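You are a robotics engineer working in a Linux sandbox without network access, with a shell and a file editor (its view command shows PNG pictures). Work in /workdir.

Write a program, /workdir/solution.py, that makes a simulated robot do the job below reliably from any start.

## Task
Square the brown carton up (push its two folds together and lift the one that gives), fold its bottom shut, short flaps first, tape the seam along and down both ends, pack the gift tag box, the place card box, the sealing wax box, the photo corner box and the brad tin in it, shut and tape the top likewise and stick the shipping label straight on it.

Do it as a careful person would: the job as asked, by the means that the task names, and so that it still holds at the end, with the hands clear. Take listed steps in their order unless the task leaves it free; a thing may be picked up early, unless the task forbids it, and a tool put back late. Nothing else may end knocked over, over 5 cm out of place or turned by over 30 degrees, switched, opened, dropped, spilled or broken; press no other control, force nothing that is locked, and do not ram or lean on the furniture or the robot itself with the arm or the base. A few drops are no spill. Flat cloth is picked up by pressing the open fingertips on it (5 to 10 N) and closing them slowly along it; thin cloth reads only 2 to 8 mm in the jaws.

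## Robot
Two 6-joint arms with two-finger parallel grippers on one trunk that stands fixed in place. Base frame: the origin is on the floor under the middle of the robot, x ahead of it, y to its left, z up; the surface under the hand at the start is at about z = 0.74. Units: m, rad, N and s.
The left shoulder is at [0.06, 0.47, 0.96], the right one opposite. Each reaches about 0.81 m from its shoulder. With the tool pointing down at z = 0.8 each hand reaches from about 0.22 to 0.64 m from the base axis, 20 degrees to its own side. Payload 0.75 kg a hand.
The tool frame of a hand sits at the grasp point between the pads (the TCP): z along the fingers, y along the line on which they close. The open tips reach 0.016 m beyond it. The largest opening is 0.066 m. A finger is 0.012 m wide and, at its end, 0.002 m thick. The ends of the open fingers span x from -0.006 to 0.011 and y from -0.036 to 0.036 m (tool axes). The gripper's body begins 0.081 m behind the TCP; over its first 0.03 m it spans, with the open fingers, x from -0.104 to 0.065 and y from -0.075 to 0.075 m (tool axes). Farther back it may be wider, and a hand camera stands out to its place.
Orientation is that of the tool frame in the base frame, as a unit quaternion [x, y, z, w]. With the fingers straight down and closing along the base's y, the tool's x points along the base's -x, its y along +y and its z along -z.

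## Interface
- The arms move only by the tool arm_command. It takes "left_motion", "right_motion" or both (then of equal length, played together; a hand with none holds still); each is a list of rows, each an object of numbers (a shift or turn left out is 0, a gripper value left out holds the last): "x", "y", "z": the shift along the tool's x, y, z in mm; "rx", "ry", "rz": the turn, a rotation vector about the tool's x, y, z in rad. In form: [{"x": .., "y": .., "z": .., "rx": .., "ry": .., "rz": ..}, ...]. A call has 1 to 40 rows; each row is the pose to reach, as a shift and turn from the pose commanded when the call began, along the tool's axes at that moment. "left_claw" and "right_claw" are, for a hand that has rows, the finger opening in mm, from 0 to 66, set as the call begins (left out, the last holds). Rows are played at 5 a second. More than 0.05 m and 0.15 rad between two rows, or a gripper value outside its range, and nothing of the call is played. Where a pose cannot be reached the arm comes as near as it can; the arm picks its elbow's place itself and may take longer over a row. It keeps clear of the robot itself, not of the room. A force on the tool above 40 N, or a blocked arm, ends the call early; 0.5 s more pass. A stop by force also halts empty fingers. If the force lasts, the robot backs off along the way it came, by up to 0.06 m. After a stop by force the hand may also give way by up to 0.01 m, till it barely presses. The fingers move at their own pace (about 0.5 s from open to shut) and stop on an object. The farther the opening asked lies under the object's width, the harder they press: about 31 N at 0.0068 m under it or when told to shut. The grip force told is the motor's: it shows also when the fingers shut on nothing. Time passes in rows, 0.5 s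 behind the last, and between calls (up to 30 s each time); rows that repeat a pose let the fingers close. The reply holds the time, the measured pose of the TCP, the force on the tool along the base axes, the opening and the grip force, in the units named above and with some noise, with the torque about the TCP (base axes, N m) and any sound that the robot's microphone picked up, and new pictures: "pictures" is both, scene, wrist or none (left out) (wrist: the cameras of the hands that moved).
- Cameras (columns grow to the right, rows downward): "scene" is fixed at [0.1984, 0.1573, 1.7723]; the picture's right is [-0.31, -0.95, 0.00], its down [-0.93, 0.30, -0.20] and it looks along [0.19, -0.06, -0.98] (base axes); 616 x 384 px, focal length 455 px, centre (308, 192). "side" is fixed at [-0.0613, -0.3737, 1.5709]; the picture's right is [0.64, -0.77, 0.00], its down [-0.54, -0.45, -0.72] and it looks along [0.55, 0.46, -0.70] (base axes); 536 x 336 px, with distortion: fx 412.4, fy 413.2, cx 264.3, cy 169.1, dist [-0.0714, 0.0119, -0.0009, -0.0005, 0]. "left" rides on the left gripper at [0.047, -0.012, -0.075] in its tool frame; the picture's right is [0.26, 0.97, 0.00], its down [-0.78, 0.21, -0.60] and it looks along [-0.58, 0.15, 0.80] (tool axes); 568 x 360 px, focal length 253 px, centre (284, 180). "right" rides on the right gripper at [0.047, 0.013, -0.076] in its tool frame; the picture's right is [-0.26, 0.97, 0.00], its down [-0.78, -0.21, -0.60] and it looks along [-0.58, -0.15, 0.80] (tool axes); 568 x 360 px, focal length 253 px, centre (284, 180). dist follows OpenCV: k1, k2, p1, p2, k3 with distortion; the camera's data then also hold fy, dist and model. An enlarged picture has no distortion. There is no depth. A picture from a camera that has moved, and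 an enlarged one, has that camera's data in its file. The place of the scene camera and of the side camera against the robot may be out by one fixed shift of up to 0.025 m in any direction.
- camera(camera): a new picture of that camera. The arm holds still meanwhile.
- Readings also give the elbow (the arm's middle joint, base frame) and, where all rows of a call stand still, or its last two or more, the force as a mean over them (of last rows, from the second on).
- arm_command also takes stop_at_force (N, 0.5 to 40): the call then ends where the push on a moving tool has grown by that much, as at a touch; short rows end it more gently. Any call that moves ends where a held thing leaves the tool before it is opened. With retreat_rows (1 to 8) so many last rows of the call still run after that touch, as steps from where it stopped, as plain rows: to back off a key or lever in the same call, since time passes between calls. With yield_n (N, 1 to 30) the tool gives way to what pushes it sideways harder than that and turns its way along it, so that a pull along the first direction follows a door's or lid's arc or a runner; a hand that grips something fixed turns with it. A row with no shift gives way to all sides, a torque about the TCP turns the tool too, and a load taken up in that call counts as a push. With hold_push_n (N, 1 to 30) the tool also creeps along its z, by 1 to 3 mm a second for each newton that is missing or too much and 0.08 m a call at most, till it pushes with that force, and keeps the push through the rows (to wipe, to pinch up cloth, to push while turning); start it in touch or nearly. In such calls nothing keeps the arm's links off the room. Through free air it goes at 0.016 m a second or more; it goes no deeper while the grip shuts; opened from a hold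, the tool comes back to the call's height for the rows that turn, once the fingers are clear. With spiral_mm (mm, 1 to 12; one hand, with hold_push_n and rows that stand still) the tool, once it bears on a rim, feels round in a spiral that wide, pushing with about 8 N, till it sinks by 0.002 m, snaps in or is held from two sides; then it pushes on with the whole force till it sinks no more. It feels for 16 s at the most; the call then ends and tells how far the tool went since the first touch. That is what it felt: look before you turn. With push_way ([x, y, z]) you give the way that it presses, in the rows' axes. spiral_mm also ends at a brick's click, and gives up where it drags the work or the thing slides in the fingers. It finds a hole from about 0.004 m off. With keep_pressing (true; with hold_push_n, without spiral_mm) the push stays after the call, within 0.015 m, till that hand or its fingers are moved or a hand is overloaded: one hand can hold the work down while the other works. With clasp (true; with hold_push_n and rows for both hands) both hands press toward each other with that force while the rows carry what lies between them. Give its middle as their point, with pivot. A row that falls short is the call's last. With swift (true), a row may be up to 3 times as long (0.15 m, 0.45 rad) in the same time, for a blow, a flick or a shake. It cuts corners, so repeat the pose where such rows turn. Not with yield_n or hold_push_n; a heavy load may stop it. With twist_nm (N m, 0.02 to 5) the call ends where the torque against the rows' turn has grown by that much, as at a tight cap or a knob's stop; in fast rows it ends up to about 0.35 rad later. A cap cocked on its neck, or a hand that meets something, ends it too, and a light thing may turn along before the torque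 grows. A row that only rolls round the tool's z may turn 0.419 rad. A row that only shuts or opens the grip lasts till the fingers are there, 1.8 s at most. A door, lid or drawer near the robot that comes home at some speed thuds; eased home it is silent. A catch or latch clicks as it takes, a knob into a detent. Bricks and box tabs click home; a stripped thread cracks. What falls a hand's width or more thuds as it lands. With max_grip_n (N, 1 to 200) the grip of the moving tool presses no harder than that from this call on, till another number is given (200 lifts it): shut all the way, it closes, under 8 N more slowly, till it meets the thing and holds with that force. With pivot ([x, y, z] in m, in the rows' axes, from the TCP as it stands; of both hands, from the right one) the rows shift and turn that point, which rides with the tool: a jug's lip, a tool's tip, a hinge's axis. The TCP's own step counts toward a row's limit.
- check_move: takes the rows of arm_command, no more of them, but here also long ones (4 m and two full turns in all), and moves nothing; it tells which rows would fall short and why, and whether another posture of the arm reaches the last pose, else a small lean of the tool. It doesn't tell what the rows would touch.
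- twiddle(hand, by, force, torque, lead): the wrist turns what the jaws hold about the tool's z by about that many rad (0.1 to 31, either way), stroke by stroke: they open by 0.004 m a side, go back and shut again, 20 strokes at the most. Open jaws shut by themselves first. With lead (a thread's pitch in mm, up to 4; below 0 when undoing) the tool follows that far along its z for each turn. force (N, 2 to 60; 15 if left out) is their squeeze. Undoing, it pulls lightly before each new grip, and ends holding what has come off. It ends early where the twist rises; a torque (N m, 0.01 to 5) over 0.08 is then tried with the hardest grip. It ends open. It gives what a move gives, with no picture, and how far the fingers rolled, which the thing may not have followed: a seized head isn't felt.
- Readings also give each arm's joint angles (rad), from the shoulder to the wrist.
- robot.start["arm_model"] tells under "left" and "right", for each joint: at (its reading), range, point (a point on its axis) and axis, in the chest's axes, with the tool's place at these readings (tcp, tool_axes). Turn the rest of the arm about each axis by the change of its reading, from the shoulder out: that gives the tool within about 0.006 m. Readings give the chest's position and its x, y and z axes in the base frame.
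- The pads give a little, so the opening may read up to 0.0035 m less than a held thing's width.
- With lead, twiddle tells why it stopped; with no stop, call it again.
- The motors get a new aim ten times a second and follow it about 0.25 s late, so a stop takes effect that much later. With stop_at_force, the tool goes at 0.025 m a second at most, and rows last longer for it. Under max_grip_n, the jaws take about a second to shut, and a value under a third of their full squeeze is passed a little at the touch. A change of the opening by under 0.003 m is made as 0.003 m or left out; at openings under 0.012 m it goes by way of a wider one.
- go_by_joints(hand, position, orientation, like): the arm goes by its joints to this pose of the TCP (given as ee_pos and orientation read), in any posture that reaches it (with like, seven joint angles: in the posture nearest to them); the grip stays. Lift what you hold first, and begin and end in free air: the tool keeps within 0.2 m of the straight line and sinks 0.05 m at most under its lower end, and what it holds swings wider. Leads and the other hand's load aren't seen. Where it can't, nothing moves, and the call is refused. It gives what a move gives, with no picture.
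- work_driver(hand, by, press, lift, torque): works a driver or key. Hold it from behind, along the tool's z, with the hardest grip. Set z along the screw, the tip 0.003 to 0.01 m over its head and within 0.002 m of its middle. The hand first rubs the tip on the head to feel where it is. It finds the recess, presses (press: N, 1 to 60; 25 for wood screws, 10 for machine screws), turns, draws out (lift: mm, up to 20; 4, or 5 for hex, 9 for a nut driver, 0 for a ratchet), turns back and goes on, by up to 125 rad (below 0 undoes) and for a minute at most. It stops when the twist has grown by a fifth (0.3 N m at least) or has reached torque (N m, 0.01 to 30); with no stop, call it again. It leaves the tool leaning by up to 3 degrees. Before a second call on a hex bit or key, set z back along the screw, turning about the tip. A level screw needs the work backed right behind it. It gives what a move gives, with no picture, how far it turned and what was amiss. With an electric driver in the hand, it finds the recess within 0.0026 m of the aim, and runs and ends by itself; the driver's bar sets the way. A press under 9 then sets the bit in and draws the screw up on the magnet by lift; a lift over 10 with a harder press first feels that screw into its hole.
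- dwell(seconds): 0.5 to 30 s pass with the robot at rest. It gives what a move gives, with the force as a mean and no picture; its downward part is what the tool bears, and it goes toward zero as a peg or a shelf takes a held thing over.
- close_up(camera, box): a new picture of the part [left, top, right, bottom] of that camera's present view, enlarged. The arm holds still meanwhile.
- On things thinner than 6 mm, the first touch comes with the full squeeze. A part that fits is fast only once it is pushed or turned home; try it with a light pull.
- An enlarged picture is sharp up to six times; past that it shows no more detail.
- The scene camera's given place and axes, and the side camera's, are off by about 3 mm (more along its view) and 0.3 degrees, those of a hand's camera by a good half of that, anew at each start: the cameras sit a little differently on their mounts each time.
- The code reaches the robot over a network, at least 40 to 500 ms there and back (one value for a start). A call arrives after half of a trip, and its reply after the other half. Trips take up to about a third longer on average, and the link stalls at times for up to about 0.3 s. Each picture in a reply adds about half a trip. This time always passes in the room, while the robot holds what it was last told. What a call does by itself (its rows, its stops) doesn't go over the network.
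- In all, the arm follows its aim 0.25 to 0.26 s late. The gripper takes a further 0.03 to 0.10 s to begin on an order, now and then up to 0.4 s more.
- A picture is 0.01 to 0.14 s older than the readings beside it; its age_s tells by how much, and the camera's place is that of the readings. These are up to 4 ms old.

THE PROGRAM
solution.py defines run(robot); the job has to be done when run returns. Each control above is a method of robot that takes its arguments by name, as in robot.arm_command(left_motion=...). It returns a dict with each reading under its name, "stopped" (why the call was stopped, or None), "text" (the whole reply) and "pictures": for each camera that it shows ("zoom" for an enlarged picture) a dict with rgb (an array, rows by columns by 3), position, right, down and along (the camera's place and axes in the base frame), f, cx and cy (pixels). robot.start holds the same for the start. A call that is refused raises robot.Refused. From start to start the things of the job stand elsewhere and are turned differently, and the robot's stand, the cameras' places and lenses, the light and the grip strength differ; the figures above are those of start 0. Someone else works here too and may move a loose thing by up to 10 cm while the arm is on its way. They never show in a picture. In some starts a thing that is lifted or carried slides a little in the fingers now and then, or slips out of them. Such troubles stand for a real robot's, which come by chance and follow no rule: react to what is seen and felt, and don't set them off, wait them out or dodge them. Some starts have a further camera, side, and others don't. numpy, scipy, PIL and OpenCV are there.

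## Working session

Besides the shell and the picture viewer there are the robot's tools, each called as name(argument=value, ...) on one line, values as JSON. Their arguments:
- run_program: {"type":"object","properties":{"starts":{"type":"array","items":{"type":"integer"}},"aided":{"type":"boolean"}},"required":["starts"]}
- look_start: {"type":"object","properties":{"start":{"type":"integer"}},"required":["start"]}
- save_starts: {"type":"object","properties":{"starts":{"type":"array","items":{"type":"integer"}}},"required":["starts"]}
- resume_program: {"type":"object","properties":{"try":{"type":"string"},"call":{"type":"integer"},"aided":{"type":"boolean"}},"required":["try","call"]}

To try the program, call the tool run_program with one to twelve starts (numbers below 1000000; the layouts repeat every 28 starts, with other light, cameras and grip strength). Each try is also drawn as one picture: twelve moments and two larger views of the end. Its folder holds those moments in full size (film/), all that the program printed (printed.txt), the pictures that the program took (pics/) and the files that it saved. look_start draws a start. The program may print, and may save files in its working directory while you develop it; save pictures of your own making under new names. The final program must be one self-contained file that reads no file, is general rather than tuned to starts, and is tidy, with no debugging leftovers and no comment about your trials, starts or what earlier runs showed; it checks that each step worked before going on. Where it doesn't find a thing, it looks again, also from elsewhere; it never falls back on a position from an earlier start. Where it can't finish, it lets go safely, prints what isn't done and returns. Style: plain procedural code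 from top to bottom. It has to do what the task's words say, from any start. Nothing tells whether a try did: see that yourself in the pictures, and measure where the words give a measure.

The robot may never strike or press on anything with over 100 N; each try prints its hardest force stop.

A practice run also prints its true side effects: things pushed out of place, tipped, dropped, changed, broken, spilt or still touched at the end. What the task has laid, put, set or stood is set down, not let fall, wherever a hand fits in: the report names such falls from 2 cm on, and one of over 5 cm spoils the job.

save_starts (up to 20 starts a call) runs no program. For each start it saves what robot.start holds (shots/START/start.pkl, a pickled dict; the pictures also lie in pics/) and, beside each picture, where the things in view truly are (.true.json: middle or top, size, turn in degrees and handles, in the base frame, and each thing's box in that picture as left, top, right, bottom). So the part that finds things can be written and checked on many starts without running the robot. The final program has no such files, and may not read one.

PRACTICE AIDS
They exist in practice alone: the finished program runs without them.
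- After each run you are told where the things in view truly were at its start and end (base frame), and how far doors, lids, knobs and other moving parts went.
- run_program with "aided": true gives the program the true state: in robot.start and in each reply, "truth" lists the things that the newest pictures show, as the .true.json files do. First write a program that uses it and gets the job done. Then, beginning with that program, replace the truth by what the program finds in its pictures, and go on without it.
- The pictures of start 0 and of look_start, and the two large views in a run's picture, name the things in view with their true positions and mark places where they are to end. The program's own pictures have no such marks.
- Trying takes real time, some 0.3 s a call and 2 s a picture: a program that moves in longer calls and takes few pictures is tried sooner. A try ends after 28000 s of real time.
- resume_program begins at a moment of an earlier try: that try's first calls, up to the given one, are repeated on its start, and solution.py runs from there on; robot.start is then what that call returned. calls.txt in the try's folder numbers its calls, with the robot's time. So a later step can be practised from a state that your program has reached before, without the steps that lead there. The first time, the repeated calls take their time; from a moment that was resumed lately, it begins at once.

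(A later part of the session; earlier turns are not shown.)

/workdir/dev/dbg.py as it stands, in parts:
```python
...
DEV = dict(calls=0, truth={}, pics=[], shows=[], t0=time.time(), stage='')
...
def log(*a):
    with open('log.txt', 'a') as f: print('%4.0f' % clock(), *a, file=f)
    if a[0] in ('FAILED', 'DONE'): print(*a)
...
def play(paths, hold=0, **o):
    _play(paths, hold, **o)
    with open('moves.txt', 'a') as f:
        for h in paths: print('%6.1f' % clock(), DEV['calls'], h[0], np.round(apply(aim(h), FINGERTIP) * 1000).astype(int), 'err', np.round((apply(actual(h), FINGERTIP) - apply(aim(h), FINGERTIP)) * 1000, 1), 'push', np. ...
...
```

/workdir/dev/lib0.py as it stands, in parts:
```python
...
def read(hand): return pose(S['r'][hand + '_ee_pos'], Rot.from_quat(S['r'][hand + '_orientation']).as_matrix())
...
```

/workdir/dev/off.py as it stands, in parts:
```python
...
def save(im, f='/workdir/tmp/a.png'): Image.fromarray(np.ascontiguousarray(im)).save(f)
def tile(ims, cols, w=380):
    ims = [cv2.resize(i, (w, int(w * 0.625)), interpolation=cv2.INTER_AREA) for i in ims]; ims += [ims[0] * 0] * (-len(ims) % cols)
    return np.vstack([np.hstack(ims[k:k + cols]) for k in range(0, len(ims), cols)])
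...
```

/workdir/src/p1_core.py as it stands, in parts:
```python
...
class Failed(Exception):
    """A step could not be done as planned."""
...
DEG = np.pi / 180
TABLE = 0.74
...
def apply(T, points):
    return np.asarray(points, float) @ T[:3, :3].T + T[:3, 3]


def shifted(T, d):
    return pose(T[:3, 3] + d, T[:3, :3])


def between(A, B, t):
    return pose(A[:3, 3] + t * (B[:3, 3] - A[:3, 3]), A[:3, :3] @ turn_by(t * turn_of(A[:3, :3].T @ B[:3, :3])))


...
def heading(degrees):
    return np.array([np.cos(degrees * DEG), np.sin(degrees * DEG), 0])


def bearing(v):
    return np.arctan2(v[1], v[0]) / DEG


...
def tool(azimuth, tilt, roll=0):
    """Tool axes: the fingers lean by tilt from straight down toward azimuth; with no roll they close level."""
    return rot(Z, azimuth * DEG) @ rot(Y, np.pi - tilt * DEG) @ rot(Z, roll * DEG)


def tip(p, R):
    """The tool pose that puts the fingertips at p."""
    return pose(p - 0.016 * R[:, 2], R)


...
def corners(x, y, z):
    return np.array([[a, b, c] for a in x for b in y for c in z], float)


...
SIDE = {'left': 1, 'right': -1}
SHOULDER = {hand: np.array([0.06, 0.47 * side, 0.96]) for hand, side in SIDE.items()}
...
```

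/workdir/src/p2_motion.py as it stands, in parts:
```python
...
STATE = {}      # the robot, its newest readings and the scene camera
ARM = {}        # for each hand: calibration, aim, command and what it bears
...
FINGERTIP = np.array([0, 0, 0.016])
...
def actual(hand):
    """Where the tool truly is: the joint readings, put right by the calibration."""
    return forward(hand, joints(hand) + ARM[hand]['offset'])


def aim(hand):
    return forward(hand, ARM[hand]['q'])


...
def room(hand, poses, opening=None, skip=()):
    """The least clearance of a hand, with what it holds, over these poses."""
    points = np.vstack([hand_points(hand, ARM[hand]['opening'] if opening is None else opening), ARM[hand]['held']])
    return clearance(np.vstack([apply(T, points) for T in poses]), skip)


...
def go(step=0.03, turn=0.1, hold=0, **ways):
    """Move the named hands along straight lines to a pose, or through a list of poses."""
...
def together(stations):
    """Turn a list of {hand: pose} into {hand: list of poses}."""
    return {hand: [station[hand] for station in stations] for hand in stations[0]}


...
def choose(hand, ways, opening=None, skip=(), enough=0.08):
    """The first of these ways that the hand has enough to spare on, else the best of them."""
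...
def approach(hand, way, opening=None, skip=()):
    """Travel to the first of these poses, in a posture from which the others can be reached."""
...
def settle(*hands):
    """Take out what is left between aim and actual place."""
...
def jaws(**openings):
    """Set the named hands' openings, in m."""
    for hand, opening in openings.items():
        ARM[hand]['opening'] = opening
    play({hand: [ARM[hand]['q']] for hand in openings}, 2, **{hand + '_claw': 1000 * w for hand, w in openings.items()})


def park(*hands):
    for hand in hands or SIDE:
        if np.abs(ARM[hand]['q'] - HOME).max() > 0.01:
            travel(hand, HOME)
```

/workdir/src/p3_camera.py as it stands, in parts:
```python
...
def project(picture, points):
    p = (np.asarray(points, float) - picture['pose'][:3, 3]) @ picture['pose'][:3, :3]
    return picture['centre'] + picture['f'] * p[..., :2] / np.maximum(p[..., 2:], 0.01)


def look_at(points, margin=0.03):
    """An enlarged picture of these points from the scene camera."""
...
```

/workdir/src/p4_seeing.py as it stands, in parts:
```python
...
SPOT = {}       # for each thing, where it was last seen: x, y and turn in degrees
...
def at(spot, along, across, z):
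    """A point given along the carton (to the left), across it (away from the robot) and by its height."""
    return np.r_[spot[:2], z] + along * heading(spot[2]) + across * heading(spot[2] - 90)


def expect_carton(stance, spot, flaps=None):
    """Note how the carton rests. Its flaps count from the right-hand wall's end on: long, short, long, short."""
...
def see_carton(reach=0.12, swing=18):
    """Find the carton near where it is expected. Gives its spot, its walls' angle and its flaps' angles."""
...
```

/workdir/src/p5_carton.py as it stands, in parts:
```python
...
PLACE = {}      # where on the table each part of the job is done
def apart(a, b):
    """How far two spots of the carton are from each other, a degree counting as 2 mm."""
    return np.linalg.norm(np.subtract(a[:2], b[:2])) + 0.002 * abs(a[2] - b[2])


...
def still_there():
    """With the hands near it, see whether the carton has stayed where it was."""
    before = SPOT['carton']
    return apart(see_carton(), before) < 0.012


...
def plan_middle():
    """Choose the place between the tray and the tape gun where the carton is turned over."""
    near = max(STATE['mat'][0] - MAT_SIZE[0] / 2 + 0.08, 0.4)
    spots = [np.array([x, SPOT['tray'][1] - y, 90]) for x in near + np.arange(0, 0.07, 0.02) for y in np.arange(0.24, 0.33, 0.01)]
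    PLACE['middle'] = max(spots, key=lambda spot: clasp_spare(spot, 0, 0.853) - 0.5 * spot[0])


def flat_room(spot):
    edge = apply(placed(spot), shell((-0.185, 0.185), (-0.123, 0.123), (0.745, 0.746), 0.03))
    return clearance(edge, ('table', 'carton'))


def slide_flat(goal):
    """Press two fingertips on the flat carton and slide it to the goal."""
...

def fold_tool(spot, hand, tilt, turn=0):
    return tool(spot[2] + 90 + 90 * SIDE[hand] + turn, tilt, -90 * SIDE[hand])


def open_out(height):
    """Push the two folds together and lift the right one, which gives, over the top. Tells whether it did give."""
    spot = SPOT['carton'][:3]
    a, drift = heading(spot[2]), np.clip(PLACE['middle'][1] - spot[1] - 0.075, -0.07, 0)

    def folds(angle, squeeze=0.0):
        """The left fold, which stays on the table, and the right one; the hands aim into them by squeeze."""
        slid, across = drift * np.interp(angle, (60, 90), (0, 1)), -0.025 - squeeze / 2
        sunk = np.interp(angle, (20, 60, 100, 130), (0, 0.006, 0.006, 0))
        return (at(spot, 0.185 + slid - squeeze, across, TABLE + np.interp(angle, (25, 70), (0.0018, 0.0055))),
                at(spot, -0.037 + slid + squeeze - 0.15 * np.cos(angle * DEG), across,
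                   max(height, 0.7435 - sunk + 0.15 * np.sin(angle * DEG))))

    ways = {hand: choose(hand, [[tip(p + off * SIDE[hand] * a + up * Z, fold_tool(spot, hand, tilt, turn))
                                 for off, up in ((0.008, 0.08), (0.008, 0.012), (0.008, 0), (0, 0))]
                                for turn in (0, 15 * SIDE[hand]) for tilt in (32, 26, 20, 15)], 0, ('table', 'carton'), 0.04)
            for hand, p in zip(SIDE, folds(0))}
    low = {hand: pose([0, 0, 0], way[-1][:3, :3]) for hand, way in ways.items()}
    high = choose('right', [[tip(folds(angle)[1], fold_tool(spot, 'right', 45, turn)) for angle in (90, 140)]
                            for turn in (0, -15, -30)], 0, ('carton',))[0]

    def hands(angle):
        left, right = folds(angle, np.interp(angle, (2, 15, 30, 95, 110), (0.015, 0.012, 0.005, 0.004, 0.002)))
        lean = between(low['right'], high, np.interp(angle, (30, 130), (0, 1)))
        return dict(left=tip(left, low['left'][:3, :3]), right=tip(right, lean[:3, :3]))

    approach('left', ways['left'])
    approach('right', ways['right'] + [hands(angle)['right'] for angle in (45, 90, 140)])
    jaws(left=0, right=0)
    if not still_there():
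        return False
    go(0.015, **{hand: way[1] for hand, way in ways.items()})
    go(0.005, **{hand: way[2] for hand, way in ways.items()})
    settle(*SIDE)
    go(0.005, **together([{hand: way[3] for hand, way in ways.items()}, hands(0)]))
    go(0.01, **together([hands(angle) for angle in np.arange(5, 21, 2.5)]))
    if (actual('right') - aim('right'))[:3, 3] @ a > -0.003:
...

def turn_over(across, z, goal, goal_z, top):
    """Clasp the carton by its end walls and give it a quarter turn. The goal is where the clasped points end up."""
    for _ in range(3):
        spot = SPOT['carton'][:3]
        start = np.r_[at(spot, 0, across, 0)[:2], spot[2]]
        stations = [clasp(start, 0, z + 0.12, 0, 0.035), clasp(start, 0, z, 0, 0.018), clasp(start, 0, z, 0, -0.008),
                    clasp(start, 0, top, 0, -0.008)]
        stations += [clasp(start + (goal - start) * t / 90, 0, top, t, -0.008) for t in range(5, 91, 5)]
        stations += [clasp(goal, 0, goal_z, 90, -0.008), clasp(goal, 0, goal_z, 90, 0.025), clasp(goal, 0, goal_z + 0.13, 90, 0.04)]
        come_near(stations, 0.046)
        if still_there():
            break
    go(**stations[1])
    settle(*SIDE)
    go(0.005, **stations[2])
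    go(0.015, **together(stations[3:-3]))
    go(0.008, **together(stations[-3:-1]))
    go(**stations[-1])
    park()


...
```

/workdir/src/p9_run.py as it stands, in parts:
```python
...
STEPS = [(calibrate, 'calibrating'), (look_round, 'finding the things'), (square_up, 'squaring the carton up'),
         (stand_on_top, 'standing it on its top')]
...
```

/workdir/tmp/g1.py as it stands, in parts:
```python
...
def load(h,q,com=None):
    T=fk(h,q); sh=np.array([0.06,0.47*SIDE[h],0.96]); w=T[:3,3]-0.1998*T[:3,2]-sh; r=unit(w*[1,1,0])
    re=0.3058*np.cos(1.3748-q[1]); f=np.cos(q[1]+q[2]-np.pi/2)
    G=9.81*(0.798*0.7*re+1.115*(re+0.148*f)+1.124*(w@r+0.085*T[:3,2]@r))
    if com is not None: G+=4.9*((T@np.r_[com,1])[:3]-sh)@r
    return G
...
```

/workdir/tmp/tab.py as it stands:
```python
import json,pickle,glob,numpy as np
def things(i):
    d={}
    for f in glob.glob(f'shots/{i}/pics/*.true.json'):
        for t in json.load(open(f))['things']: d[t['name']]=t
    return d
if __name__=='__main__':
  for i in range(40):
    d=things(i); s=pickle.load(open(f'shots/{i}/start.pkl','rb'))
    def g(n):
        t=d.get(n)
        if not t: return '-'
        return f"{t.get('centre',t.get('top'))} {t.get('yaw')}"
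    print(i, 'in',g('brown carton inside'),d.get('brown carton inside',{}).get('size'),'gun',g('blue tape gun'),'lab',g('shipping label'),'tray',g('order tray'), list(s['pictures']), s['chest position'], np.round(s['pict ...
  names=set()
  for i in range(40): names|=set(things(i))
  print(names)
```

View /workdir/runs/094_start17/film.png

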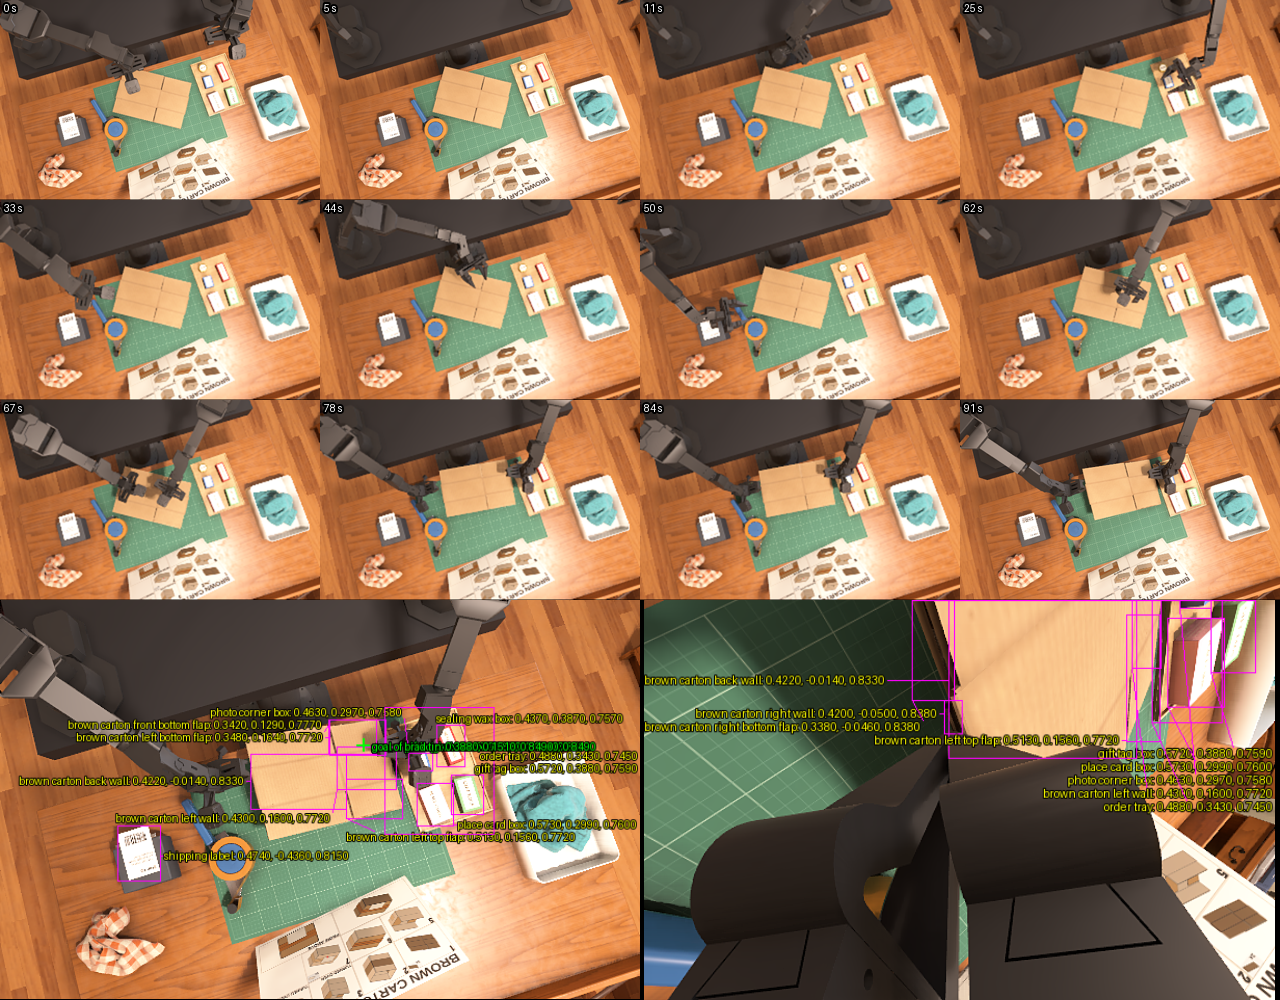

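```bash
cd /workdir && cat > tmp/h1.py <<'E'
import sys; sys.path.insert(0,'/workdir/dev')
from off import *
ims=[]
for run,k in (('094_start17',23),('094_start8',22)):
    P=pickle.load(open(f'/workdir/runs/{run}/pics.pkl','rb')); p=P[k]; p['rgb']=cv2.imdecode(p['jpg'],1)
    s=2; im=cv2.resize(p['rgb'],None,fx=s,fy=s,interpolation=cv2.INTER_CUBIC)
    im=(255*(im/255.)**0.6).astype(np.uint8)
    for h in SIDE:
        T=p['tools'][h]; print(run,h,'tilt',np.round(np.degrees(np.arccos(-T[2,2]))),'az',np.round(bearing(T[:3,2])))
        for u in project(p,apply(T,corners((-0.022,0.022),(-0.075,-0.05,0.05,0.075),(-0.1,-0.072)))): cv2.circle(im,tuple((s*u+.5).astype(int)),2,(255,255,0),-1)
        u=project(p,apply(T,FINGERTIP)); cv2.circle(im,tuple((s*u+.5).astype(int)),2,(255,0,255),-1)
    ims.append(im)
save(tile(ims,1,1000))
E
python3 tmp/h1.py
```

```text
094_start17 left tilt 15.0 az -97.0
094_start17 right tilt 32.0 az 83.0
094_start8 left tilt 32.0 az -90.0
094_start8 right tilt 26.0 az 91.0
```

View /workdir/tmp/a.png

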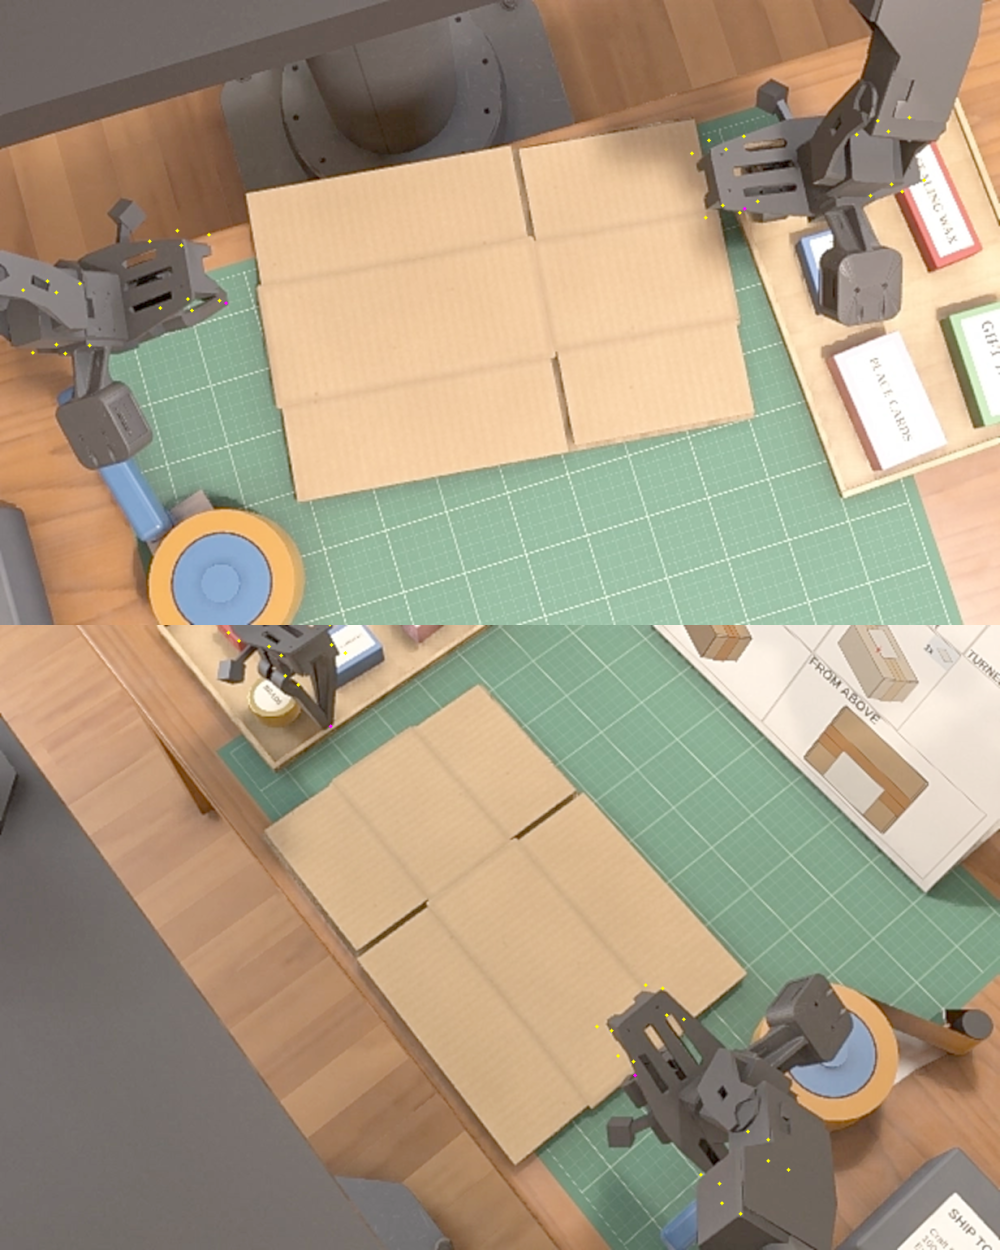

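```bash
cd /workdir
python3 - <<'E'
s=open('src/p5_carton.py').read()
a=s.index("def fold_tool"); b=s.index("def turn_over")
s=s[:a]+'''def fold_tool(spot, hand, tilt, turn=0):
    return tool(spot[2] + 90 + 90 * SIDE[hand] + turn, tilt, -90 * SIDE[hand])


def folds(spot, angle, squeeze=0.0, slid=0.0, height=0.7487):
    """Where the fingertips hold the two folds with the walls at this angle, if they aim into them by squeeze."""
    across, sunk = -0.025 - squeeze / 2, np.interp(angle, (20, 60, 100, 130), (0, 0.006, 0.006, 0))
    return dict(left=at(spot, 0.185 + slid - squeeze, across, TABLE + np.interp(angle, (25, 70), (0.0022, 0.0055))),
                right=at(spot, -0.037 + slid + squeeze - 0.15 * np.cos(angle * DEG), across,
                         max(height + squeeze / 8, 0.7435 - sunk + 0.15 * np.sin(angle * DEG))))


def fold_ways(spot, hand, height=0.7487):
    """Ways for a hand to come down beside its fold."""
    p = folds(spot, 0, height=height)[hand]
    return [[tip(p + off * SIDE[hand] * heading(spot[2]) + up * Z, fold_tool(spot, hand, tilt, turn))
             for off, up in ((0.008, 0.08), (0.008, 0.012), (0.008, 0), (0, 0))]
            for turn in (0, 15 * SIDE[hand]) for tilt in ((33, 30) if hand == 'left' else (30, 26))]


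def fold_room(spot):
    return min(flat_room(spot), *[room(hand, fold_ways(spot, hand)[1][2:], 0, ('table', 'carton')) for hand in SIDE])


def open_out(height):
    """Push the two folds together and lift the right one, which gives, over the top. Tells whether it did give."""
    spot = SPOT['carton'][:3]
    a, drift = heading(spot[2]), np.clip(PLACE['middle'][1] - spot[1] - 0.075, -0.06, 0)
    ways = {hand: choose(hand, fold_ways(spot, hand, height), 0, ('table', 'carton'), 0.04) for hand in SIDE}
    high = choose('right', [[tip(folds(spot, angle, 0, drift)['right'], fold_tool(spot, 'right', 45, turn)) for angle in (90, 135)]
                            for turn in (0, -15, -30)], 0, ('carton',))[0]

    def hands(*angles):
        stations = []
        for angle in angles:
            squeeze = np.interp(angle, (0, 6, 10, 16, 25, 35, 95, 110), (15, 20, 20, 15, 9, 5, 4, 2)) / 1000
            tips = folds(spot, angle, squeeze, drift * np.interp(angle, (60, 90), (0, 1)), height)
            lean = between(ways['right'][-1], high, np.interp(angle, (30, 130), (0, 1)))
            stations.append(dict(left=tip(tips['left'], ways['left'][-1][:3, :3]), right=tip(tips['right'], lean[:3, :3])))
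        return together(stations)

    def span():
        return np.linalg.norm(apply(actual('left'), FINGERTIP) - apply(actual('right'), FINGERTIP))

    approach('left', ways['left'])
    approach('right', ways['right'] + hands(45, 90, 135)['right'])
    jaws(left=0, right=0)
    if not still_there():
        return False
    go(0.015, **{hand: way[1] for hand, way in ways.items()})
    go(0.005, **{hand: way[2] for hand, way in ways.items()})
    settle(*SIDE)
    go(0.005, **{hand: [way[3], hands(0)[hand][0]] for hand, way in ways.items()})
    flat = span()
    go(0.01, **hands(4, 6, 8, 10, 13, 16, 19, 22, 25))
    if not 0.004 < flat - span() < 0.013:
        go(0.01, **{hand: [way[3], way[2], way[1], way[0]] for hand, way in ways.items()})
        return False
    go(0.012, **hands(*range(29, 96, 3)))
    go(0.02, left=[shifted(aim('left'), 0.01 * a + 0.03 * Z), shifted(aim('left'), 0.07 * a + 0.11 * Z)])
    go(0.015, right=hands(*range(100, 131, 5), 133, 136, 137, 137, *range(130, 94, -5))['right']
       + [shifted(hands(92)['right'][0], 0.05 * Z - 0.02 * a)])
    expect_carton('lying', np.r_[at(spot, 0.075 + drift, 0, 0)[:2], spot[2]])
    return True


def square_up():
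    plan_middle()
    x = PLACE['middle'][0]
    goal = max((np.array([x, y, 90]) for y in SPOT['tray'][1] - np.arange(0.3, 0.37, 0.005)),
               key=lambda spot: fold_room(spot) + 0.1 * flat_room(spot))
    for height in (0.7487, 0.7505, 0.747, 0.7487, 0.752, 0.7495):
        for _ in range(4):
            if apart(SPOT['carton'], goal) < 0.02 and fold_room(SPOT['carton']) > min(0.005, fold_room(goal) - 0.002):
                break
            slide_flat(goal)
            see_carton()
        opened = open_out(height)
        park()
        seen = see_carton()
        if opened:
            return
    raise Failed('the carton did not open out')


'''+s[b:]
open('src/p5_carton.py','w').write(s)
E
cat > tmp/plan1.py <<'E'
import sys; sys.path.insert(0,'/workdir/dev')
from off import *
E
cat tmp/tab2.py | head -30; ./mk
```

```text
import sys; sys.path.insert(0,'tmp')
from tab import *
for i in range(30):
    d=things(i); s=pickle.load(open(f'shots/{i}/start.pkl','rb'))
    def g(n):
        t=d.get(n)
        if not t: return '      -       '
        c=t.get('centre',t.get('top')); return '%3d %4d %4d'%(c[0]*1000,c[1]*1000,t.get('yaw',0))
    sc=s['pictures']['scene']
    print('%2d'%i,'| in',g('brown carton inside'),'| gun',g('blue tape gun'),'| lab',g('shipping label'),'| tray',g('order tray'),'| sheet',g('carton leaflet'),'| cam',np.round(sc['position'],2),int(sc['f']),'S' if 'side' in s['pictures'] else '', s['chest position'][2])
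print([ (n,t.get('size')) for i in range(40) for n,t in things(i).items() if n in('carton leaflet','label feeder')][:3])
```

run_program(starts=[8,17])

```text
start 8: the program ran to its end; ended at 128 s after 81 calls; force stops 1, the hardest at 40 N; side effects: order carton right is still touched; order carton back is still touched; order carton left is still touched; order carton does not stay where it was left; picture: runs/095_start8/film.png
truly, at the start (base frame, m): brown carton middle [0.48, 0.19, 0.742], turned -90.0 degrees; gift tag box middle [0.57, 0.49, 0.759], turned -93.0 degrees; brown carton inside top [0.438, 0.19, 0.818], turned -90.0 degrees; place card box middle [0.57, 0.4, 0.76], turned -87.0 degrees; sealing wax box middle [0.435, 0.49, 0.757], turned -87.0 degrees; photo corner box middle [0.46, 0.4, 0.758], turned -93.0 degrees; brad tin middle [0.38, 0.4, 0.756], turned -90.0 degrees; shipping label middle [0.464, -0.325, 0.815], turned -90.0 degrees; brown carton back bottom flap middle [0.394, 0.04, 0.751], turned to 0.0 degrees (shut 90.0, open 0.0); brown carton back wall middle [0.48, 0.04, 0.751], turned to 178.0 degrees (shut 90.0, open 0.0); brown carton front bottom flap middle [0.394, 0.19, 0.742], turned to 0.0 degrees (shut 90.0, open 0.0); order tray middle [0.485, 0.445, 0.745], turned -90.0 degrees; brown carton left bottom flap middle [0.398, 0.225, 0.748], turned to 0.0 degrees (shut 90.0, open 0.0); brown carton left wall middle [0.48, 0.225, 0.748], turned to 2.0 degrees (shut 90.0, open 0.0); brown carton back top flap middle [0.567, 0.04, 0.751], turned to 0.0 degrees (shut 90.0, open 0.0); blue tape gun middle [0.496, -0.164, 0.769], turned 0.0 degrees
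truly, at the end (base frame, m): brown carton middle [0.429, 0.138, 0.75], turned -86.0 degrees; gift tag box middle [0.57, 0.49, 0.759], turned -93.0 degrees; brown carton inside top [0.387, 0.129, 0.826], turned -86.0 degrees; place card box middle [0.57, 0.4, 0.76], turned -87.0 degrees; sealing wax box middle [0.435, 0.49, 0.757], turned -87.0 degrees; photo corner box middle [0.46, 0.4, 0.758], turned -93.0 degrees; brad tin middle [0.38, 0.4, 0.756], turned -90.0 degrees; shipping label middle [0.464, -0.325, 0.815], turned -90.0 degrees; brown carton right wall middle [0.433, 0.076, 0.802], turned to 134.7 degrees (shut 90.0, open 0.0); brown carton left wall middle [0.417, 0.297, 0.815], turned to 134.7 degrees (shut 90.0, open 0.0); brown carton left bottom flap middle [0.334, 0.291, 0.815], turned to 0.0 degrees (shut 90.0, open 0.0); brown carton right bottom flap middle [0.351, 0.07, 0.802], turned to 0.2 degrees (shut 90.0, open 0.0); brown carton back wall middle [0.421, 0.235, 0.867], turned to 45.3 degrees (shut 90.0, open 0.0); brown carton right top flap middle [0.516, 0.082, 0.801], turned to 0.2 degrees (shut 90.0, open 0.0); brown carton back bottom flap middle [0.335, 0.229, 0.867], turned to 0.1 degrees (shut 90.0, open 0.0); brown carton left top flap middle [0.499, 0.304, 0.815], turned to -0.0 degrees (shut 90.0, open 0.0)
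truly, parts that move: brown carton back bottom flap turns from 90 (shut) to 0 (open) degrees: 0 at the start, 0 to 0.1 on the way, 0.1 at the end; brown carton back wall turns from 90 (shut) to 0 (open) degrees: 178 at the start, 45 to 178 on the way, 45.3 at the end; brown carton front bottom flap turns from 90 (shut) to 0 (open) degrees: 0 at the start, 0 to 0.5 on the way, 0.5 at the end; brown carton left bottom flap turns from 90 (shut) to 0 (open) degrees: 0 at the start, 0 to 0.3 on the way, 0 at the end; brown carton left wall turns from 90 (shut) to 0 (open) degrees: 2 at the start, 2 to 135 on the way, 134.7 at the end; brown carton back top flap turns from 90 (shut) to 0 (open) degrees: 0 at the start, 0 to 0.1 on the way, 0.1 at the end; brown carton front top flap turns from 90 (shut) to 0 (open) degrees: 0 at the start, 0 to 0.4 on the way, 0.4 at the end; brown carton left top flap turns from 90 (shut) to 0 (open) degrees: 0 at the start, 0 to 0 on the way, -0 at the end
FAILED square_up stopped in row 10 (right hand): the force on the tool passed its limit at 40 N ( ['square_up:1216', 'open_out:1199', 'go:430', 'play:1313', 'play:388', 'carry_on:401']

start 17: the program ran to its end; ended at 116 s after 87 calls; force stops 1, the hardest at 40 N; side effects: order carton back is still touched; order carton left is still touched; picture: runs/095_start17/film.png
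truly, at the start (base frame, m): gift tag box middle [0.566, 0.382, 0.759], turned -91.0 degrees; brown carton inside top [0.451, 0.074, 0.818], turned -121.0 degrees; place card box middle [0.569, 0.292, 0.76], turned -85.0 degrees; sealing wax box middle [0.431, 0.377, 0.757], turned -85.0 degrees; photo corner box middle [0.459, 0.288, 0.758], turned -91.0 degrees; brad tin middle [0.379, 0.285, 0.756], turned -88.0 degrees; shipping label middle [0.474, -0.436, 0.815], turned -90.0 degrees; brown carton back bottom flap middle [0.336, -0.032, 0.751], turned to 0.0 degrees (shut 90.0, open 0.0); brown carton back wall middle [0.41, -0.077, 0.751], turned to 178.0 degrees (shut 90.0, open 0.0); brown carton back top flap middle [0.484, -0.121, 0.751], turned to 0.0 degrees (shut 90.0, open 0.0); brown carton front bottom flap middle [0.413, 0.096, 0.742], turned to 0.0 degrees (shut 90.0, open 0.0); brown carton left bottom flap middle [0.434, 0.124, 0.748], turned to 0.0 degrees (shut 90.0, open 0.0); brown carton left wall middle [0.505, 0.082, 0.748], turned to 2.0 degrees (shut 90.0, open 0.0); brown carton front top flap middle [0.561, 0.007, 0.742], turned to 0.0 degrees (shut 90.0, open 0.0); blue tape gun middle [0.52, -0.252, 0.769], turned 15.0 degrees; order tray middle [0.482, 0.334, 0.745], turned -88.0 degrees
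truly, at the end (base frame, m): brown carton middle [0.467, 0.021, 0.759], turned -97.0 degrees; gift tag box middle [0.566, 0.382, 0.759], turned -91.0 degrees; brown carton inside top [0.413, 0.032, 0.827], turned -97.0 degrees; place card box middle [0.569, 0.292, 0.76], turned -85.0 degrees; sealing wax box middle [0.431, 0.377, 0.757], turned -85.0 degrees; photo corner box middle [0.459, 0.288, 0.758], turned -91.0 degrees; brad tin middle [0.379, 0.285, 0.756], turned -88.0 degrees; shipping label middle [0.474, -0.436, 0.815], turned -90.0 degrees; brown carton back wall middle [0.448, -0.127, 0.78], turned to 178.0 degrees (shut 90.0, open 0.0); brown carton left wall middle [0.47, 0.056, 0.763], turned to 2.0 degrees (shut 90.0, open 0.0); brown carton back bottom flap middle [0.363, -0.118, 0.768], turned to -5.0 degrees (shut 90.0, open 0.0); brown carton front bottom flap middle [0.382, 0.03, 0.75], turned to 9.2 degrees (shut 90.0, open 0.0); brown carton back top flap middle [0.532, -0.135, 0.798], turned to -5.7 degrees (shut 90.0, open 0.0); brown carton front top flap middle [0.552, 0.012, 0.774], turned to 0.1 degrees (shut 90.0, open 0.0); brown carton left bottom flap middle [0.389, 0.065, 0.754], turned to -8.4 degrees (shut 90.0, open 0.0); brown carton left top flap middle [0.551, 0.048, 0.777], turned to -0.0 degrees (shut 90.0, open 0.0)
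truly, parts that move: brown carton back bottom flap turns from 90 (shut) to 0 (open) degrees: 0 at the start, -7.8 to 0.1 on the way, -5 at the end; brown carton back wall turns from 90 (shut) to 0 (open) degrees: 178 at the start, 178 to 178 on the way, 178 at the end; brown carton back top flap turns from 90 (shut) to 0 (open) degrees: 0 at the start, -7.5 to 0 on the way, -5.7 at the end; brown carton front bottom flap turns from 90 (shut) to 0 (open) degrees: 0 at the start, 0 to 12 on the way, 9.2 at the end; brown carton left bottom flap turns from 90 (shut) to 0 (open) degrees: 0 at the start, -8.4 to 0 on the way, -8.4 at the end; brown carton left wall turns from 90 (shut) to 0 (open) degrees: 2 at the start, 2 to 2 on the way, 2 at the end; brown carton front top flap turns from 90 (shut) to 0 (open) degrees: 0 at the start, 0 to 0.1 on the way, 0.1 at the end; brown carton left top flap turns from 90 (shut) to 0 (open) degrees: 0 at the start, 0 to 0.1 on the way, -0 at the end
FAILED square_up stopped in row 2 (right hand): the force on the tool passed its limit at 40 N (t ['square_up:1214', 'slide_flat:1133', 'go:430', 'play:1313', 'play:388', 'carry_on:401']
```

```bash
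cd /workdir && for r in runs/095*; do tail -n +7 $r/log.txt; done; ./sh 095 -5 0 5 300
```

```text
  55 carton 19 flat [447 -15] 59.0 [90  0  0  0  0] m0.91 d [-50 -15] 
  55 carton 20 flat [447 -16] 59.0 [90  0  0  0  0] m0.91 d [-1 -1] 
  55 MARK square_up call 45 real 41
  66 carton 21 flat [447 -16] 59.0 [90  0  0  0  0] m0.65 d [0 1] 
  73 carton 22 flat [401  15] 84.8 [90  0  0  0  0] m0.65 d [1 7] 
  76 carton 23 flat [402  14] 84.8 [90  0  0  0  0] m0.64 d [ 0 -1] 
  82 carton 24 flat [399  12] 87.0 [90  0  0  0  0] m0.65 d [-1  4] 
  87 carton 25 flat [399  11] 87.0 [90  0  0  0  0] m0.88 d [ 0 -1] 
 105 carton 26 flat [450 -67] 83.0 [90  0  0  0  0] m0.93 d [ 51 -78] 
 105 carton 27 flat [450 -64] 83.5 [90  0  0  0  0] m0.93 d [-1  4] 
 112 carton 28 flat [451 -61] 83.5 [90  0  0  0  0] m0.63 d [1 3] 
 114 STOP arm_command stopped in row 2 (right hand): the force on the tool passed its limit at 40 l [462   6 770] F[ 1 -2  3] r [ 447 -128  782] F[-3 -3  9]
 116 FAILED square_up stopped in row 2 (right hand): the force on the tool passed its limit at 40 N (t ['square_up:1214', 'slide_flat:1133', 'go:430', 'play:1313', 'play:388', 'carry_on:401']
  60 MARK square_up call 45 real 43
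  72 carton 20 flat [486 117] 90.2 [90  0  0  0  0] m0.57 d [-1  2] 
  79 carton 21 flat [423 119] 90.8 [90  0  0  0  0] m0.53 d [ 3 -3] 
  84 carton 22 flat [423 119] 90.2 [90  0  0  0  0] m0.88 d [0 1] 
  96 heard: thud
 101 carton 23 flat [422 132] 92.2 [90  0  0  0  0] m0.90 d [-1 13] 
 107 carton 24 flat [422 132] 92.0 [90  0  0  0  0] m0.88 d [0 0] 
 127 STOP arm_command stopped in row 10 (right hand): the force on the tool passed its limit at 4 l [389 343 853] F[2 4 1] r [422 125 859] F[ 9 11  2]
 128 FAILED square_up stopped in row 10 (right hand): the force on the tool passed its limit at 40 N ( ['square_up:1216', 'open_out:1199', 'go:430', 'play:1313', 'play:388', 'carry_on:401']
5
```

View /workdir/tmp/a.png

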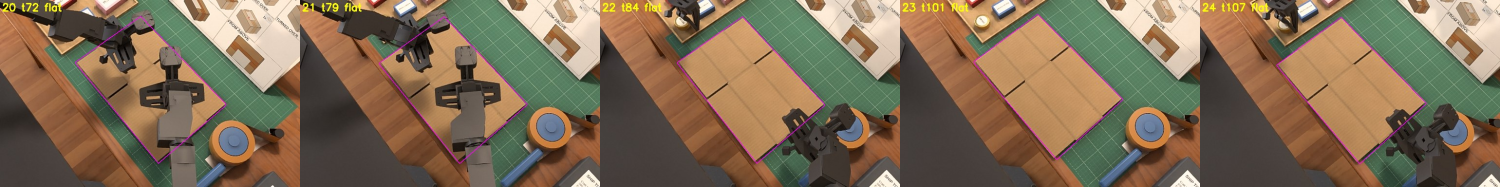

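```bash
cd /workdir && grep -A22 "^  8[7-9]" runs/095_start17/moves.txt | head -24; echo; awk '$1>85' runs/095_start8/moves.txt
```

```text
  88.5 68 l [385 206 754] err [-0.7  2.6 -1.3] push [0. 0. 0.] F [-7.  4.  5.] w0.0
  88.5 68 r [ 364 -182  761] err [ 0.9 -0.1  0.4] push [0. 0. 0.] F [2. 2. 4.] w0.0
  89.7 69 l [385 206 742] err [0.7 0.6 0.6] push [0. 0. 0.] F [-6.  4.  5.] w0.0
  89.7 69 r [ 364 -182  749] err [-2.2 -1.4 -2.2] push [0. 0. 0.] F [-6. -4.  6.] w0.0
  90.5 70 r [ 364 -182  749] err [2.8 2.  1.4] push [0. 0. 0.] F [-2. -1. -5.] w0.0
  91.2 71 r [ 364 -182  749] err [1.2 0.2 2.5] push [0. 0. 0.] F [ 7.  5. -8.] w0.0
  92.0 72 r [ 364 -182  749] err [-2.5 -1.3 -2.7] push [0. 0. 0.] F [-1. -2.  3.] w0.0
  93.8 73 l [376 183 742] err [12.9 13.3 -0.1] push [0. 0. 0.] F [ 6. 19. 12.] w0.0
  93.8 73 r [ 358 -158  751] err [  5.5 -15.2  -5.2] push [0. 0. 0.] F [ -9. -28.  13.] w0.0
  96.1 74 l [379 189 742] err [ 7.6 10.8 -0.3] push [0. 0. 0.] F [-5. 15.  6.] w0.0
  96.1 74 r [ 361 -150  806] err [  3.5 -16.1  -8.5] push [0. 0. 0.] F [ -3. -17.  -6.] w0.0
 100.1 75 l [385 206 822] err [ 0.5  1.1 -0. ] push [0. 0. 0.] F [-1. -1. -8.] w0.0
 100.1 75 r [ 364 -182  829] err [ 0.  -0.4 -0.6] push [0. 0. 0.] F [-2.  0. -9.] w0.0
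 111.7 82 l [458   6 815] err [-0.1 -0.9  0.4] push [0. 0. 0.] F [-7.  9.  3.] w0.0
 111.7 82 r [ 442 -133  815] err [-0.1  0.5 -0.6] push [0. 0. 0.] F [-6. -4.  2.] w0.0
 112.9 84 l [458   6 767] err [ 1.8 -0.6  6.6] push [0. 0. 0.] F [ 0.  2. 10.] w0.0
 112.9 84 r [ 442 -133  767] err [ 3.1  3.5 14.3] push [0. 0. 0.] F [-4. -4. 20.] w0.0

  86.3 59 l [395 311 754] err [-0.1  1.9  0.2] push [0. 0. 0.] F [-4.  0.  4.] w0.0
  86.3 59 r [401 -77 761] err [ 0.5 -0.7  1.1] push [0. 0. 0.] F [3. 2. 4.] w0.0
  87.6 60 l [395 311 742] err [ 0.3  1.4 -0.4] push [0. 0. 0.] F [-8.  1.  5.] w0.0
  87.6 60 r [401 -77 749] err [ 0.4 -0.3 -0.6] push [0. 0. 0.] F [-1. -1.  5.] w0.0
  89.5 61 l [388 288 742] err [ 6.9 14.8 -1.9] push [0. 0. 0.] F [ 9. 17. -3.] w0.0
  89.5 61 r [393 -54 751] err [  9.7 -15.1  -4.3] push [0. 0. 0.] F [ -7. -23.   9.] w0.0
  92.0 62 l [391 294 742] err [3.4 9.9 0.4] push [0. 0. 0.] F [-10.  12.   2.] w0.0
  92.0 62 r [396 -46 806] err [ 10.7 -16.4  -6.5] push [0. 0. 0.] F [ -0. -14.  -6.] w0.0
  96.1 63 l [395 311 822] err [-1.1  1.2  0.5] push [0. 0. 0.] F [-4. -0. -7.] w0.0
  96.1 63 r [401 -77 829] err [0.4 0.9 2.2] push [0. 0. 0.] F [-0. -0. -7.] w0.0
 107.0 69 l [389 324 822] err [-0.9 -0.6 -1.2] push [0. 0. 0.] F [3. 0. 2.] w0.0
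 107.0 69 r [404 -63 830] err [0.7 1.4 0.1] push [0. 0. 0.] F [-8. -8.  3.] w0.0
 109.0 71 l [389 324 754] err [-3.2 -0.4 -1. ] push [0. 0. 0.] F [-8.  1.  5.] w0.0
 109.0 71 r [404 -63 762] err [ 0.  -0.3  0.6] push [0. 0. 0.] F [3. 1. 4.] w0.0
 110.4 72 l [389 324 742] err [ 0.8 -1.4  0.7] push [0. 0. 0.] F [-6.  1.  5.] w0.0
 110.4 72 r [404 -63 750] err [-1.2 -0.9 -1.3] push [0. 0. 0.] F [-4. -4.  5.] w0.0
 111.3 73 l [389 324 742] err [-0.1  0.5 -0.5] push [0. 0. 0.] F [-7. -0.  4.] w0.0
 111.3 73 r [404 -63 750] err [0.7 1.6 0.3] push [0. 0. 0.] F [-9. -7.  4.] w0.0
 112.1 74 r [404 -63 750] err [-1.9 -0.4  1.1] push [0. 0. 0.] F [10.  9. -6.] w0.0
 113.1 75 r [404 -63 750] err [ 3.3 -0.3  0.4] push [0. 0. 0.] F [-9. -8.  4.] w0.0
 114.9 76 l [382 301 742] err [ 5.  15.2 -1.8] push [0. 0. 0.] F [ 8. 15. -4.] w0.0
 114.9 76 r [396 -41 752] err [ 13.7 -14.5  -2.8] push [0. 0. 0.] F [ -7. -21.   9.] w0.0
 117.4 77 l [385 307 742] err [2.3 6.9 1.7] push [0. 0. 0.] F [-9.  8.  1.] w0.0
 117.4 77 r [398 -33 806] err [ 12.3 -11.9  -3.7] push [0. 0. 0.] F [  0. -10.  -7.] w0.0
 122.8 78 l [390 252 746] err [ 2.4  6.7 -3.2] push [0. 0. 0.] F [-9. 12.  4.] w0.0
 122.8 78 r [398  52 887] err [11.2 -8.6 -3.3] push [0. 0. 0.] F [-10. -22.   1.] w0.0
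 124.8 79 l [387 322 856] err [-2.8  1.3 -0.2] push [0. 0. 0.] F [-2. -1. -7.] w0.0
```

```bash
cd /workdir && cat > tmp/extra.py <<'E'
def lower_to(**heights):
    for _ in range(4):
        over = {h: apply(actual(h), FINGERTIP)[2] - z for h, z in heights.items()}
        paths = {h: [ARM[h]['q'] + np.eye(6)[1] * d / np.linalg.norm((aim(h)[:3, 3] - SHOULDER[h])[:2])] for h, d in over.items() if d > 0.0005}
        if not paths: return
        play(paths)
def tr():
    look_at(at(SPOT['carton'], 0, 0, 0.75)[None], 0.25); T = DEV['truth']
    return 'wall %.1f zc %.0f' % (T['brown carton left wall']['now'], 1000 * T['brown carton']['centre'][2])
def tips(): return 'zl %.1f zr %.1f span %.1f' % (*[1000 * apply(actual(h), FINGERTIP)[2] for h in SIDE], 1000 * np.linalg.norm(apply(actual('left'), FINGERTIP) - apply(actual('right'), FINGERTIP))) + ' F%s' % np.round([np.linalg.norm(STATE['readings'][h + '_wrist_force']) for h in SIDE])
def study():
    plan_middle(); x = PLACE['middle'][0]
    goal = max((np.array([x, y, 90]) for y in SPOT['tray'][1] - np.arange(0.3, 0.37, 0.005)), key=lambda spot: fold_room(spot) + 0.1 * flat_room(spot))
    slide_flat(goal); see_carton()
    for i, (zl, zr) in enumerate(TRIALS):
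        spot = SPOT['carton'][:3]; a = heading(spot[2]); n = heading(spot[2] - 90)
        R = dict(left=fold_tool(spot, 'left', 33), right=fold_tool(spot, 'right', 28))
        def H(h, off, z, back=0): return tip(at(spot, SIDE[h] * (0.186 + off) - 0.001, -0.025 - back, z), R[h])
        if i == 0:
            for h in SIDE: approach(h, [H(h, 0.008, 0.82), H(h, 0.008, 0.75)])
        go(0.015, **{h: H(h, 0.007, 0.762) for h in SIDE}); go(0.005, left=H('left', 0.007, zl + 0.003), right=H('right', 0.005, zr + 0.003)); lower_to(left=zl, right=zr)
        log('trial', zl, zr, tips())
        L0, R0 = aim('left'), aim('right')
        go(0.004, left=shifted(L0, -0.015 * a)); log('   touch', tips())
        def S(d, up): return dict(left=shifted(L0, -(0.012 + d) * a - d / 2 * n), right=shifted(R0, d * a - d / 2 * n + (up + d / 5) * Z))
        go(0.005, **S(0.014, 0)); log('   14   ', tips(), tr())
        go(0.005, **S(0.014, 0.02)); log('   lift ', tips(), tr())
        if DEV['truth']['brown carton left wall']['now'] < 3:
            go(0.005, **S(0.020, 0.022)); log('   20   ', tips(), tr())
        go(0.005, **together([S(0.008, 0.015), S(0.005, 0.002), S(-0.004, 0), S(-0.007, 0.02)])); go(**{h: shifted(aim(h), 0.05 * Z) for h in SIDE}); see_carton(0.05)
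TRIALS = [(0.7415, 0.746), (0.7415, 0.7475), (0.7415, 0.749), (0.7415, 0.7505), (0.7415, 0.752), (0.7415, 0.7535), (0.744, 0.749), (0.744, 0.7505), (0.7415, 0.7475), (0.7415, 0.746)]
study.__name__ = 'square_up'; STEPS[2:] = [(study, '')]
E
./mk 095_start17 square_up
```

```text
  55 MARK square_up call 45 real 41
```

resume_program(try="095_start17", call=45, aided=true)

```text
start 17: the program crashed; ended at 83 s after 17 calls; force stops 0; side effects: order carton is still touched; order carton right is still touched; order carton back is still touched; picture: runs/096_start17/film.png
truly, at the start (base frame, m): gift tag box middle [0.566, 0.382, 0.759], turned -91.0 degrees; brown carton inside top [0.451, 0.074, 0.818], turned -121.0 degrees; place card box middle [0.569, 0.292, 0.76], turned -85.0 degrees; sealing wax box middle [0.431, 0.377, 0.757], turned -85.0 degrees; photo corner box middle [0.459, 0.288, 0.758], turned -91.0 degrees; brad tin middle [0.379, 0.285, 0.756], turned -88.0 degrees; shipping label middle [0.474, -0.436, 0.815], turned -90.0 degrees; brown carton back bottom flap middle [0.336, -0.032, 0.751], turned to 0.0 degrees (shut 90.0, open 0.0); brown carton back wall middle [0.41, -0.077, 0.751], turned to 178.0 degrees (shut 90.0, open 0.0); brown carton back top flap middle [0.484, -0.121, 0.751], turned to 0.0 degrees (shut 90.0, open 0.0); brown carton front bottom flap middle [0.413, 0.096, 0.742], turned to 0.0 degrees (shut 90.0, open 0.0); brown carton left bottom flap middle [0.434, 0.124, 0.748], turned to 0.0 degrees (shut 90.0, open 0.0); brown carton left wall middle [0.505, 0.082, 0.748], turned to 2.0 degrees (shut 90.0, open 0.0); brown carton front top flap middle [0.561, 0.007, 0.742], turned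 to 0.0 degrees (shut 90.0, open 0.0); blue tape gun middle [0.52, -0.252, 0.769], turned 15.0 degrees; order tray middle [0.482, 0.334, 0.745], turned -88.0 degrees
truly, at the end (base frame, m): gift tag box middle [0.566, 0.382, 0.759], turned -91.0 degrees; brown carton inside top [0.365, 0.087, 0.819], turned -94.0 degrees; place card box middle [0.569, 0.292, 0.76], turned -85.0 degrees; sealing wax box middle [0.431, 0.377, 0.757], turned -85.0 degrees; photo corner box middle [0.459, 0.288, 0.758], turned -91.0 degrees; brad tin middle [0.379, 0.285, 0.756], turned -88.0 degrees; shipping label middle [0.474, -0.436, 0.815], turned -90.0 degrees; brown carton left wall middle [0.409, 0.119, 0.748], turned to 2.0 degrees (shut 90.0, open 0.0); brown carton right wall middle [0.393, -0.101, 0.744], turned to 2.0 degrees (shut 90.0, open 0.0); brown carton right bottom flap middle [0.31, -0.095, 0.744], turned to 0.0 degrees (shut 90.0, open 0.0); brown carton left bottom flap middle [0.327, 0.125, 0.748], turned to 0.0 degrees (shut 90.0, open 0.0); brown carton back wall middle [0.395, -0.066, 0.751], turned to 178.0 degrees (shut 90.0, open 0.0); brown carton back bottom flap middle [0.309, -0.059, 0.751], turned to 0.0 degrees (shut 90.0, open 0.0); brown carton left top flap middle [0.492, 0.112, 0.748], turned to 0.0 degrees (shut 90.0, open 0.0); brown carton front bottom flap middle [0.321, 0.09, 0.742], turned to 0.1 degrees (shut 90.0, open 0.0); order tray middle [0.482, 0.334, 0.745], turned -88.0 degrees
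truly, parts that move: brown carton back bottom flap turns from 90 (shut) to 0 (open) degrees: 0 at the start, 0 to 0 on the way, 0 at the end; brown carton back wall turns from 90 (shut) to 0 (open) degrees: 178 at the start, 178 to 178 on the way, 178 at the end; brown carton back top flap turns from 90 (shut) to 0 (open) degrees: 0 at the start, 0 to 0 on the way, 0 at the end; brown carton front bottom flap turns from 90 (shut) to 0 (open) degrees: 0 at the start, 0 to 0.1 on the way, 0.1 at the end; brown carton left bottom flap turns from 90 (shut) to 0 (open) degrees: 0 at the start, 0 to 0 on the way, 0 at the end; brown carton left wall turns from 90 (shut) to 0 (open) degrees: 2 at the start, 2 to 2 on the way, 2 at the end; brown carton front top flap turns from 90 (shut) to 0 (open) degrees: 0 at the start, 0 to 0.1 on the way, 0.1 at the end; brown carton left top flap turns from 90 (shut) to 0 (open) degrees: 0 at the start, 0 to 0 on the way, 0 at the end
Traceback (most recent call last):
  File "solution.py", line 1336, in run
    step()
    ~~~~^^
  File "solution.py", line 1370, in study
    go(0.005, **S(0.014, 0)); log('   14   ', tips(), tr())
                                                      ~~^^
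  File "solution.py", line 1353, in tr
    return 'wall %.1f zc %.0f' % (T['brown carton left wall']['now'], 1000 * T['brown carton']['centre'][2])
                                                                             ~^^^^^^^^^^^^^^^^
KeyError: 'brown carton'
```

```bash
cd /workdir && cat runs/096_start17/log.txt | cut -c1-150
```

```text
  55 resumed /workdir/runs/095_start17/marks/00054.7_square_up.pkl 59.1
  55 MARK square_up call 45 real 20
  67 carton 0 flat [447 -16] 59.0 [90  0  0  0  0] m0.65 d [0 1] 
  73 carton 1 flat [401  13] 84.2 [90  0  0  0  0] m0.65 d [1 6] 
  80 trial 0.7415 0.746 zl 740.8 zr 745.3 span 386.4 F[ 7. 10.]
  82    touch zl 740.0 zr 745.8 span 372.9 F[11. 10.]
```

```bash
cd /workdir && sed -i "s/T\['brown carton'\]\['centre'\]/T['brown carton left wall']['centre']/" tmp/extra.py && ./mk 095_start17 square_up
```

```text
  55 MARK square_up call 45 real 41
```

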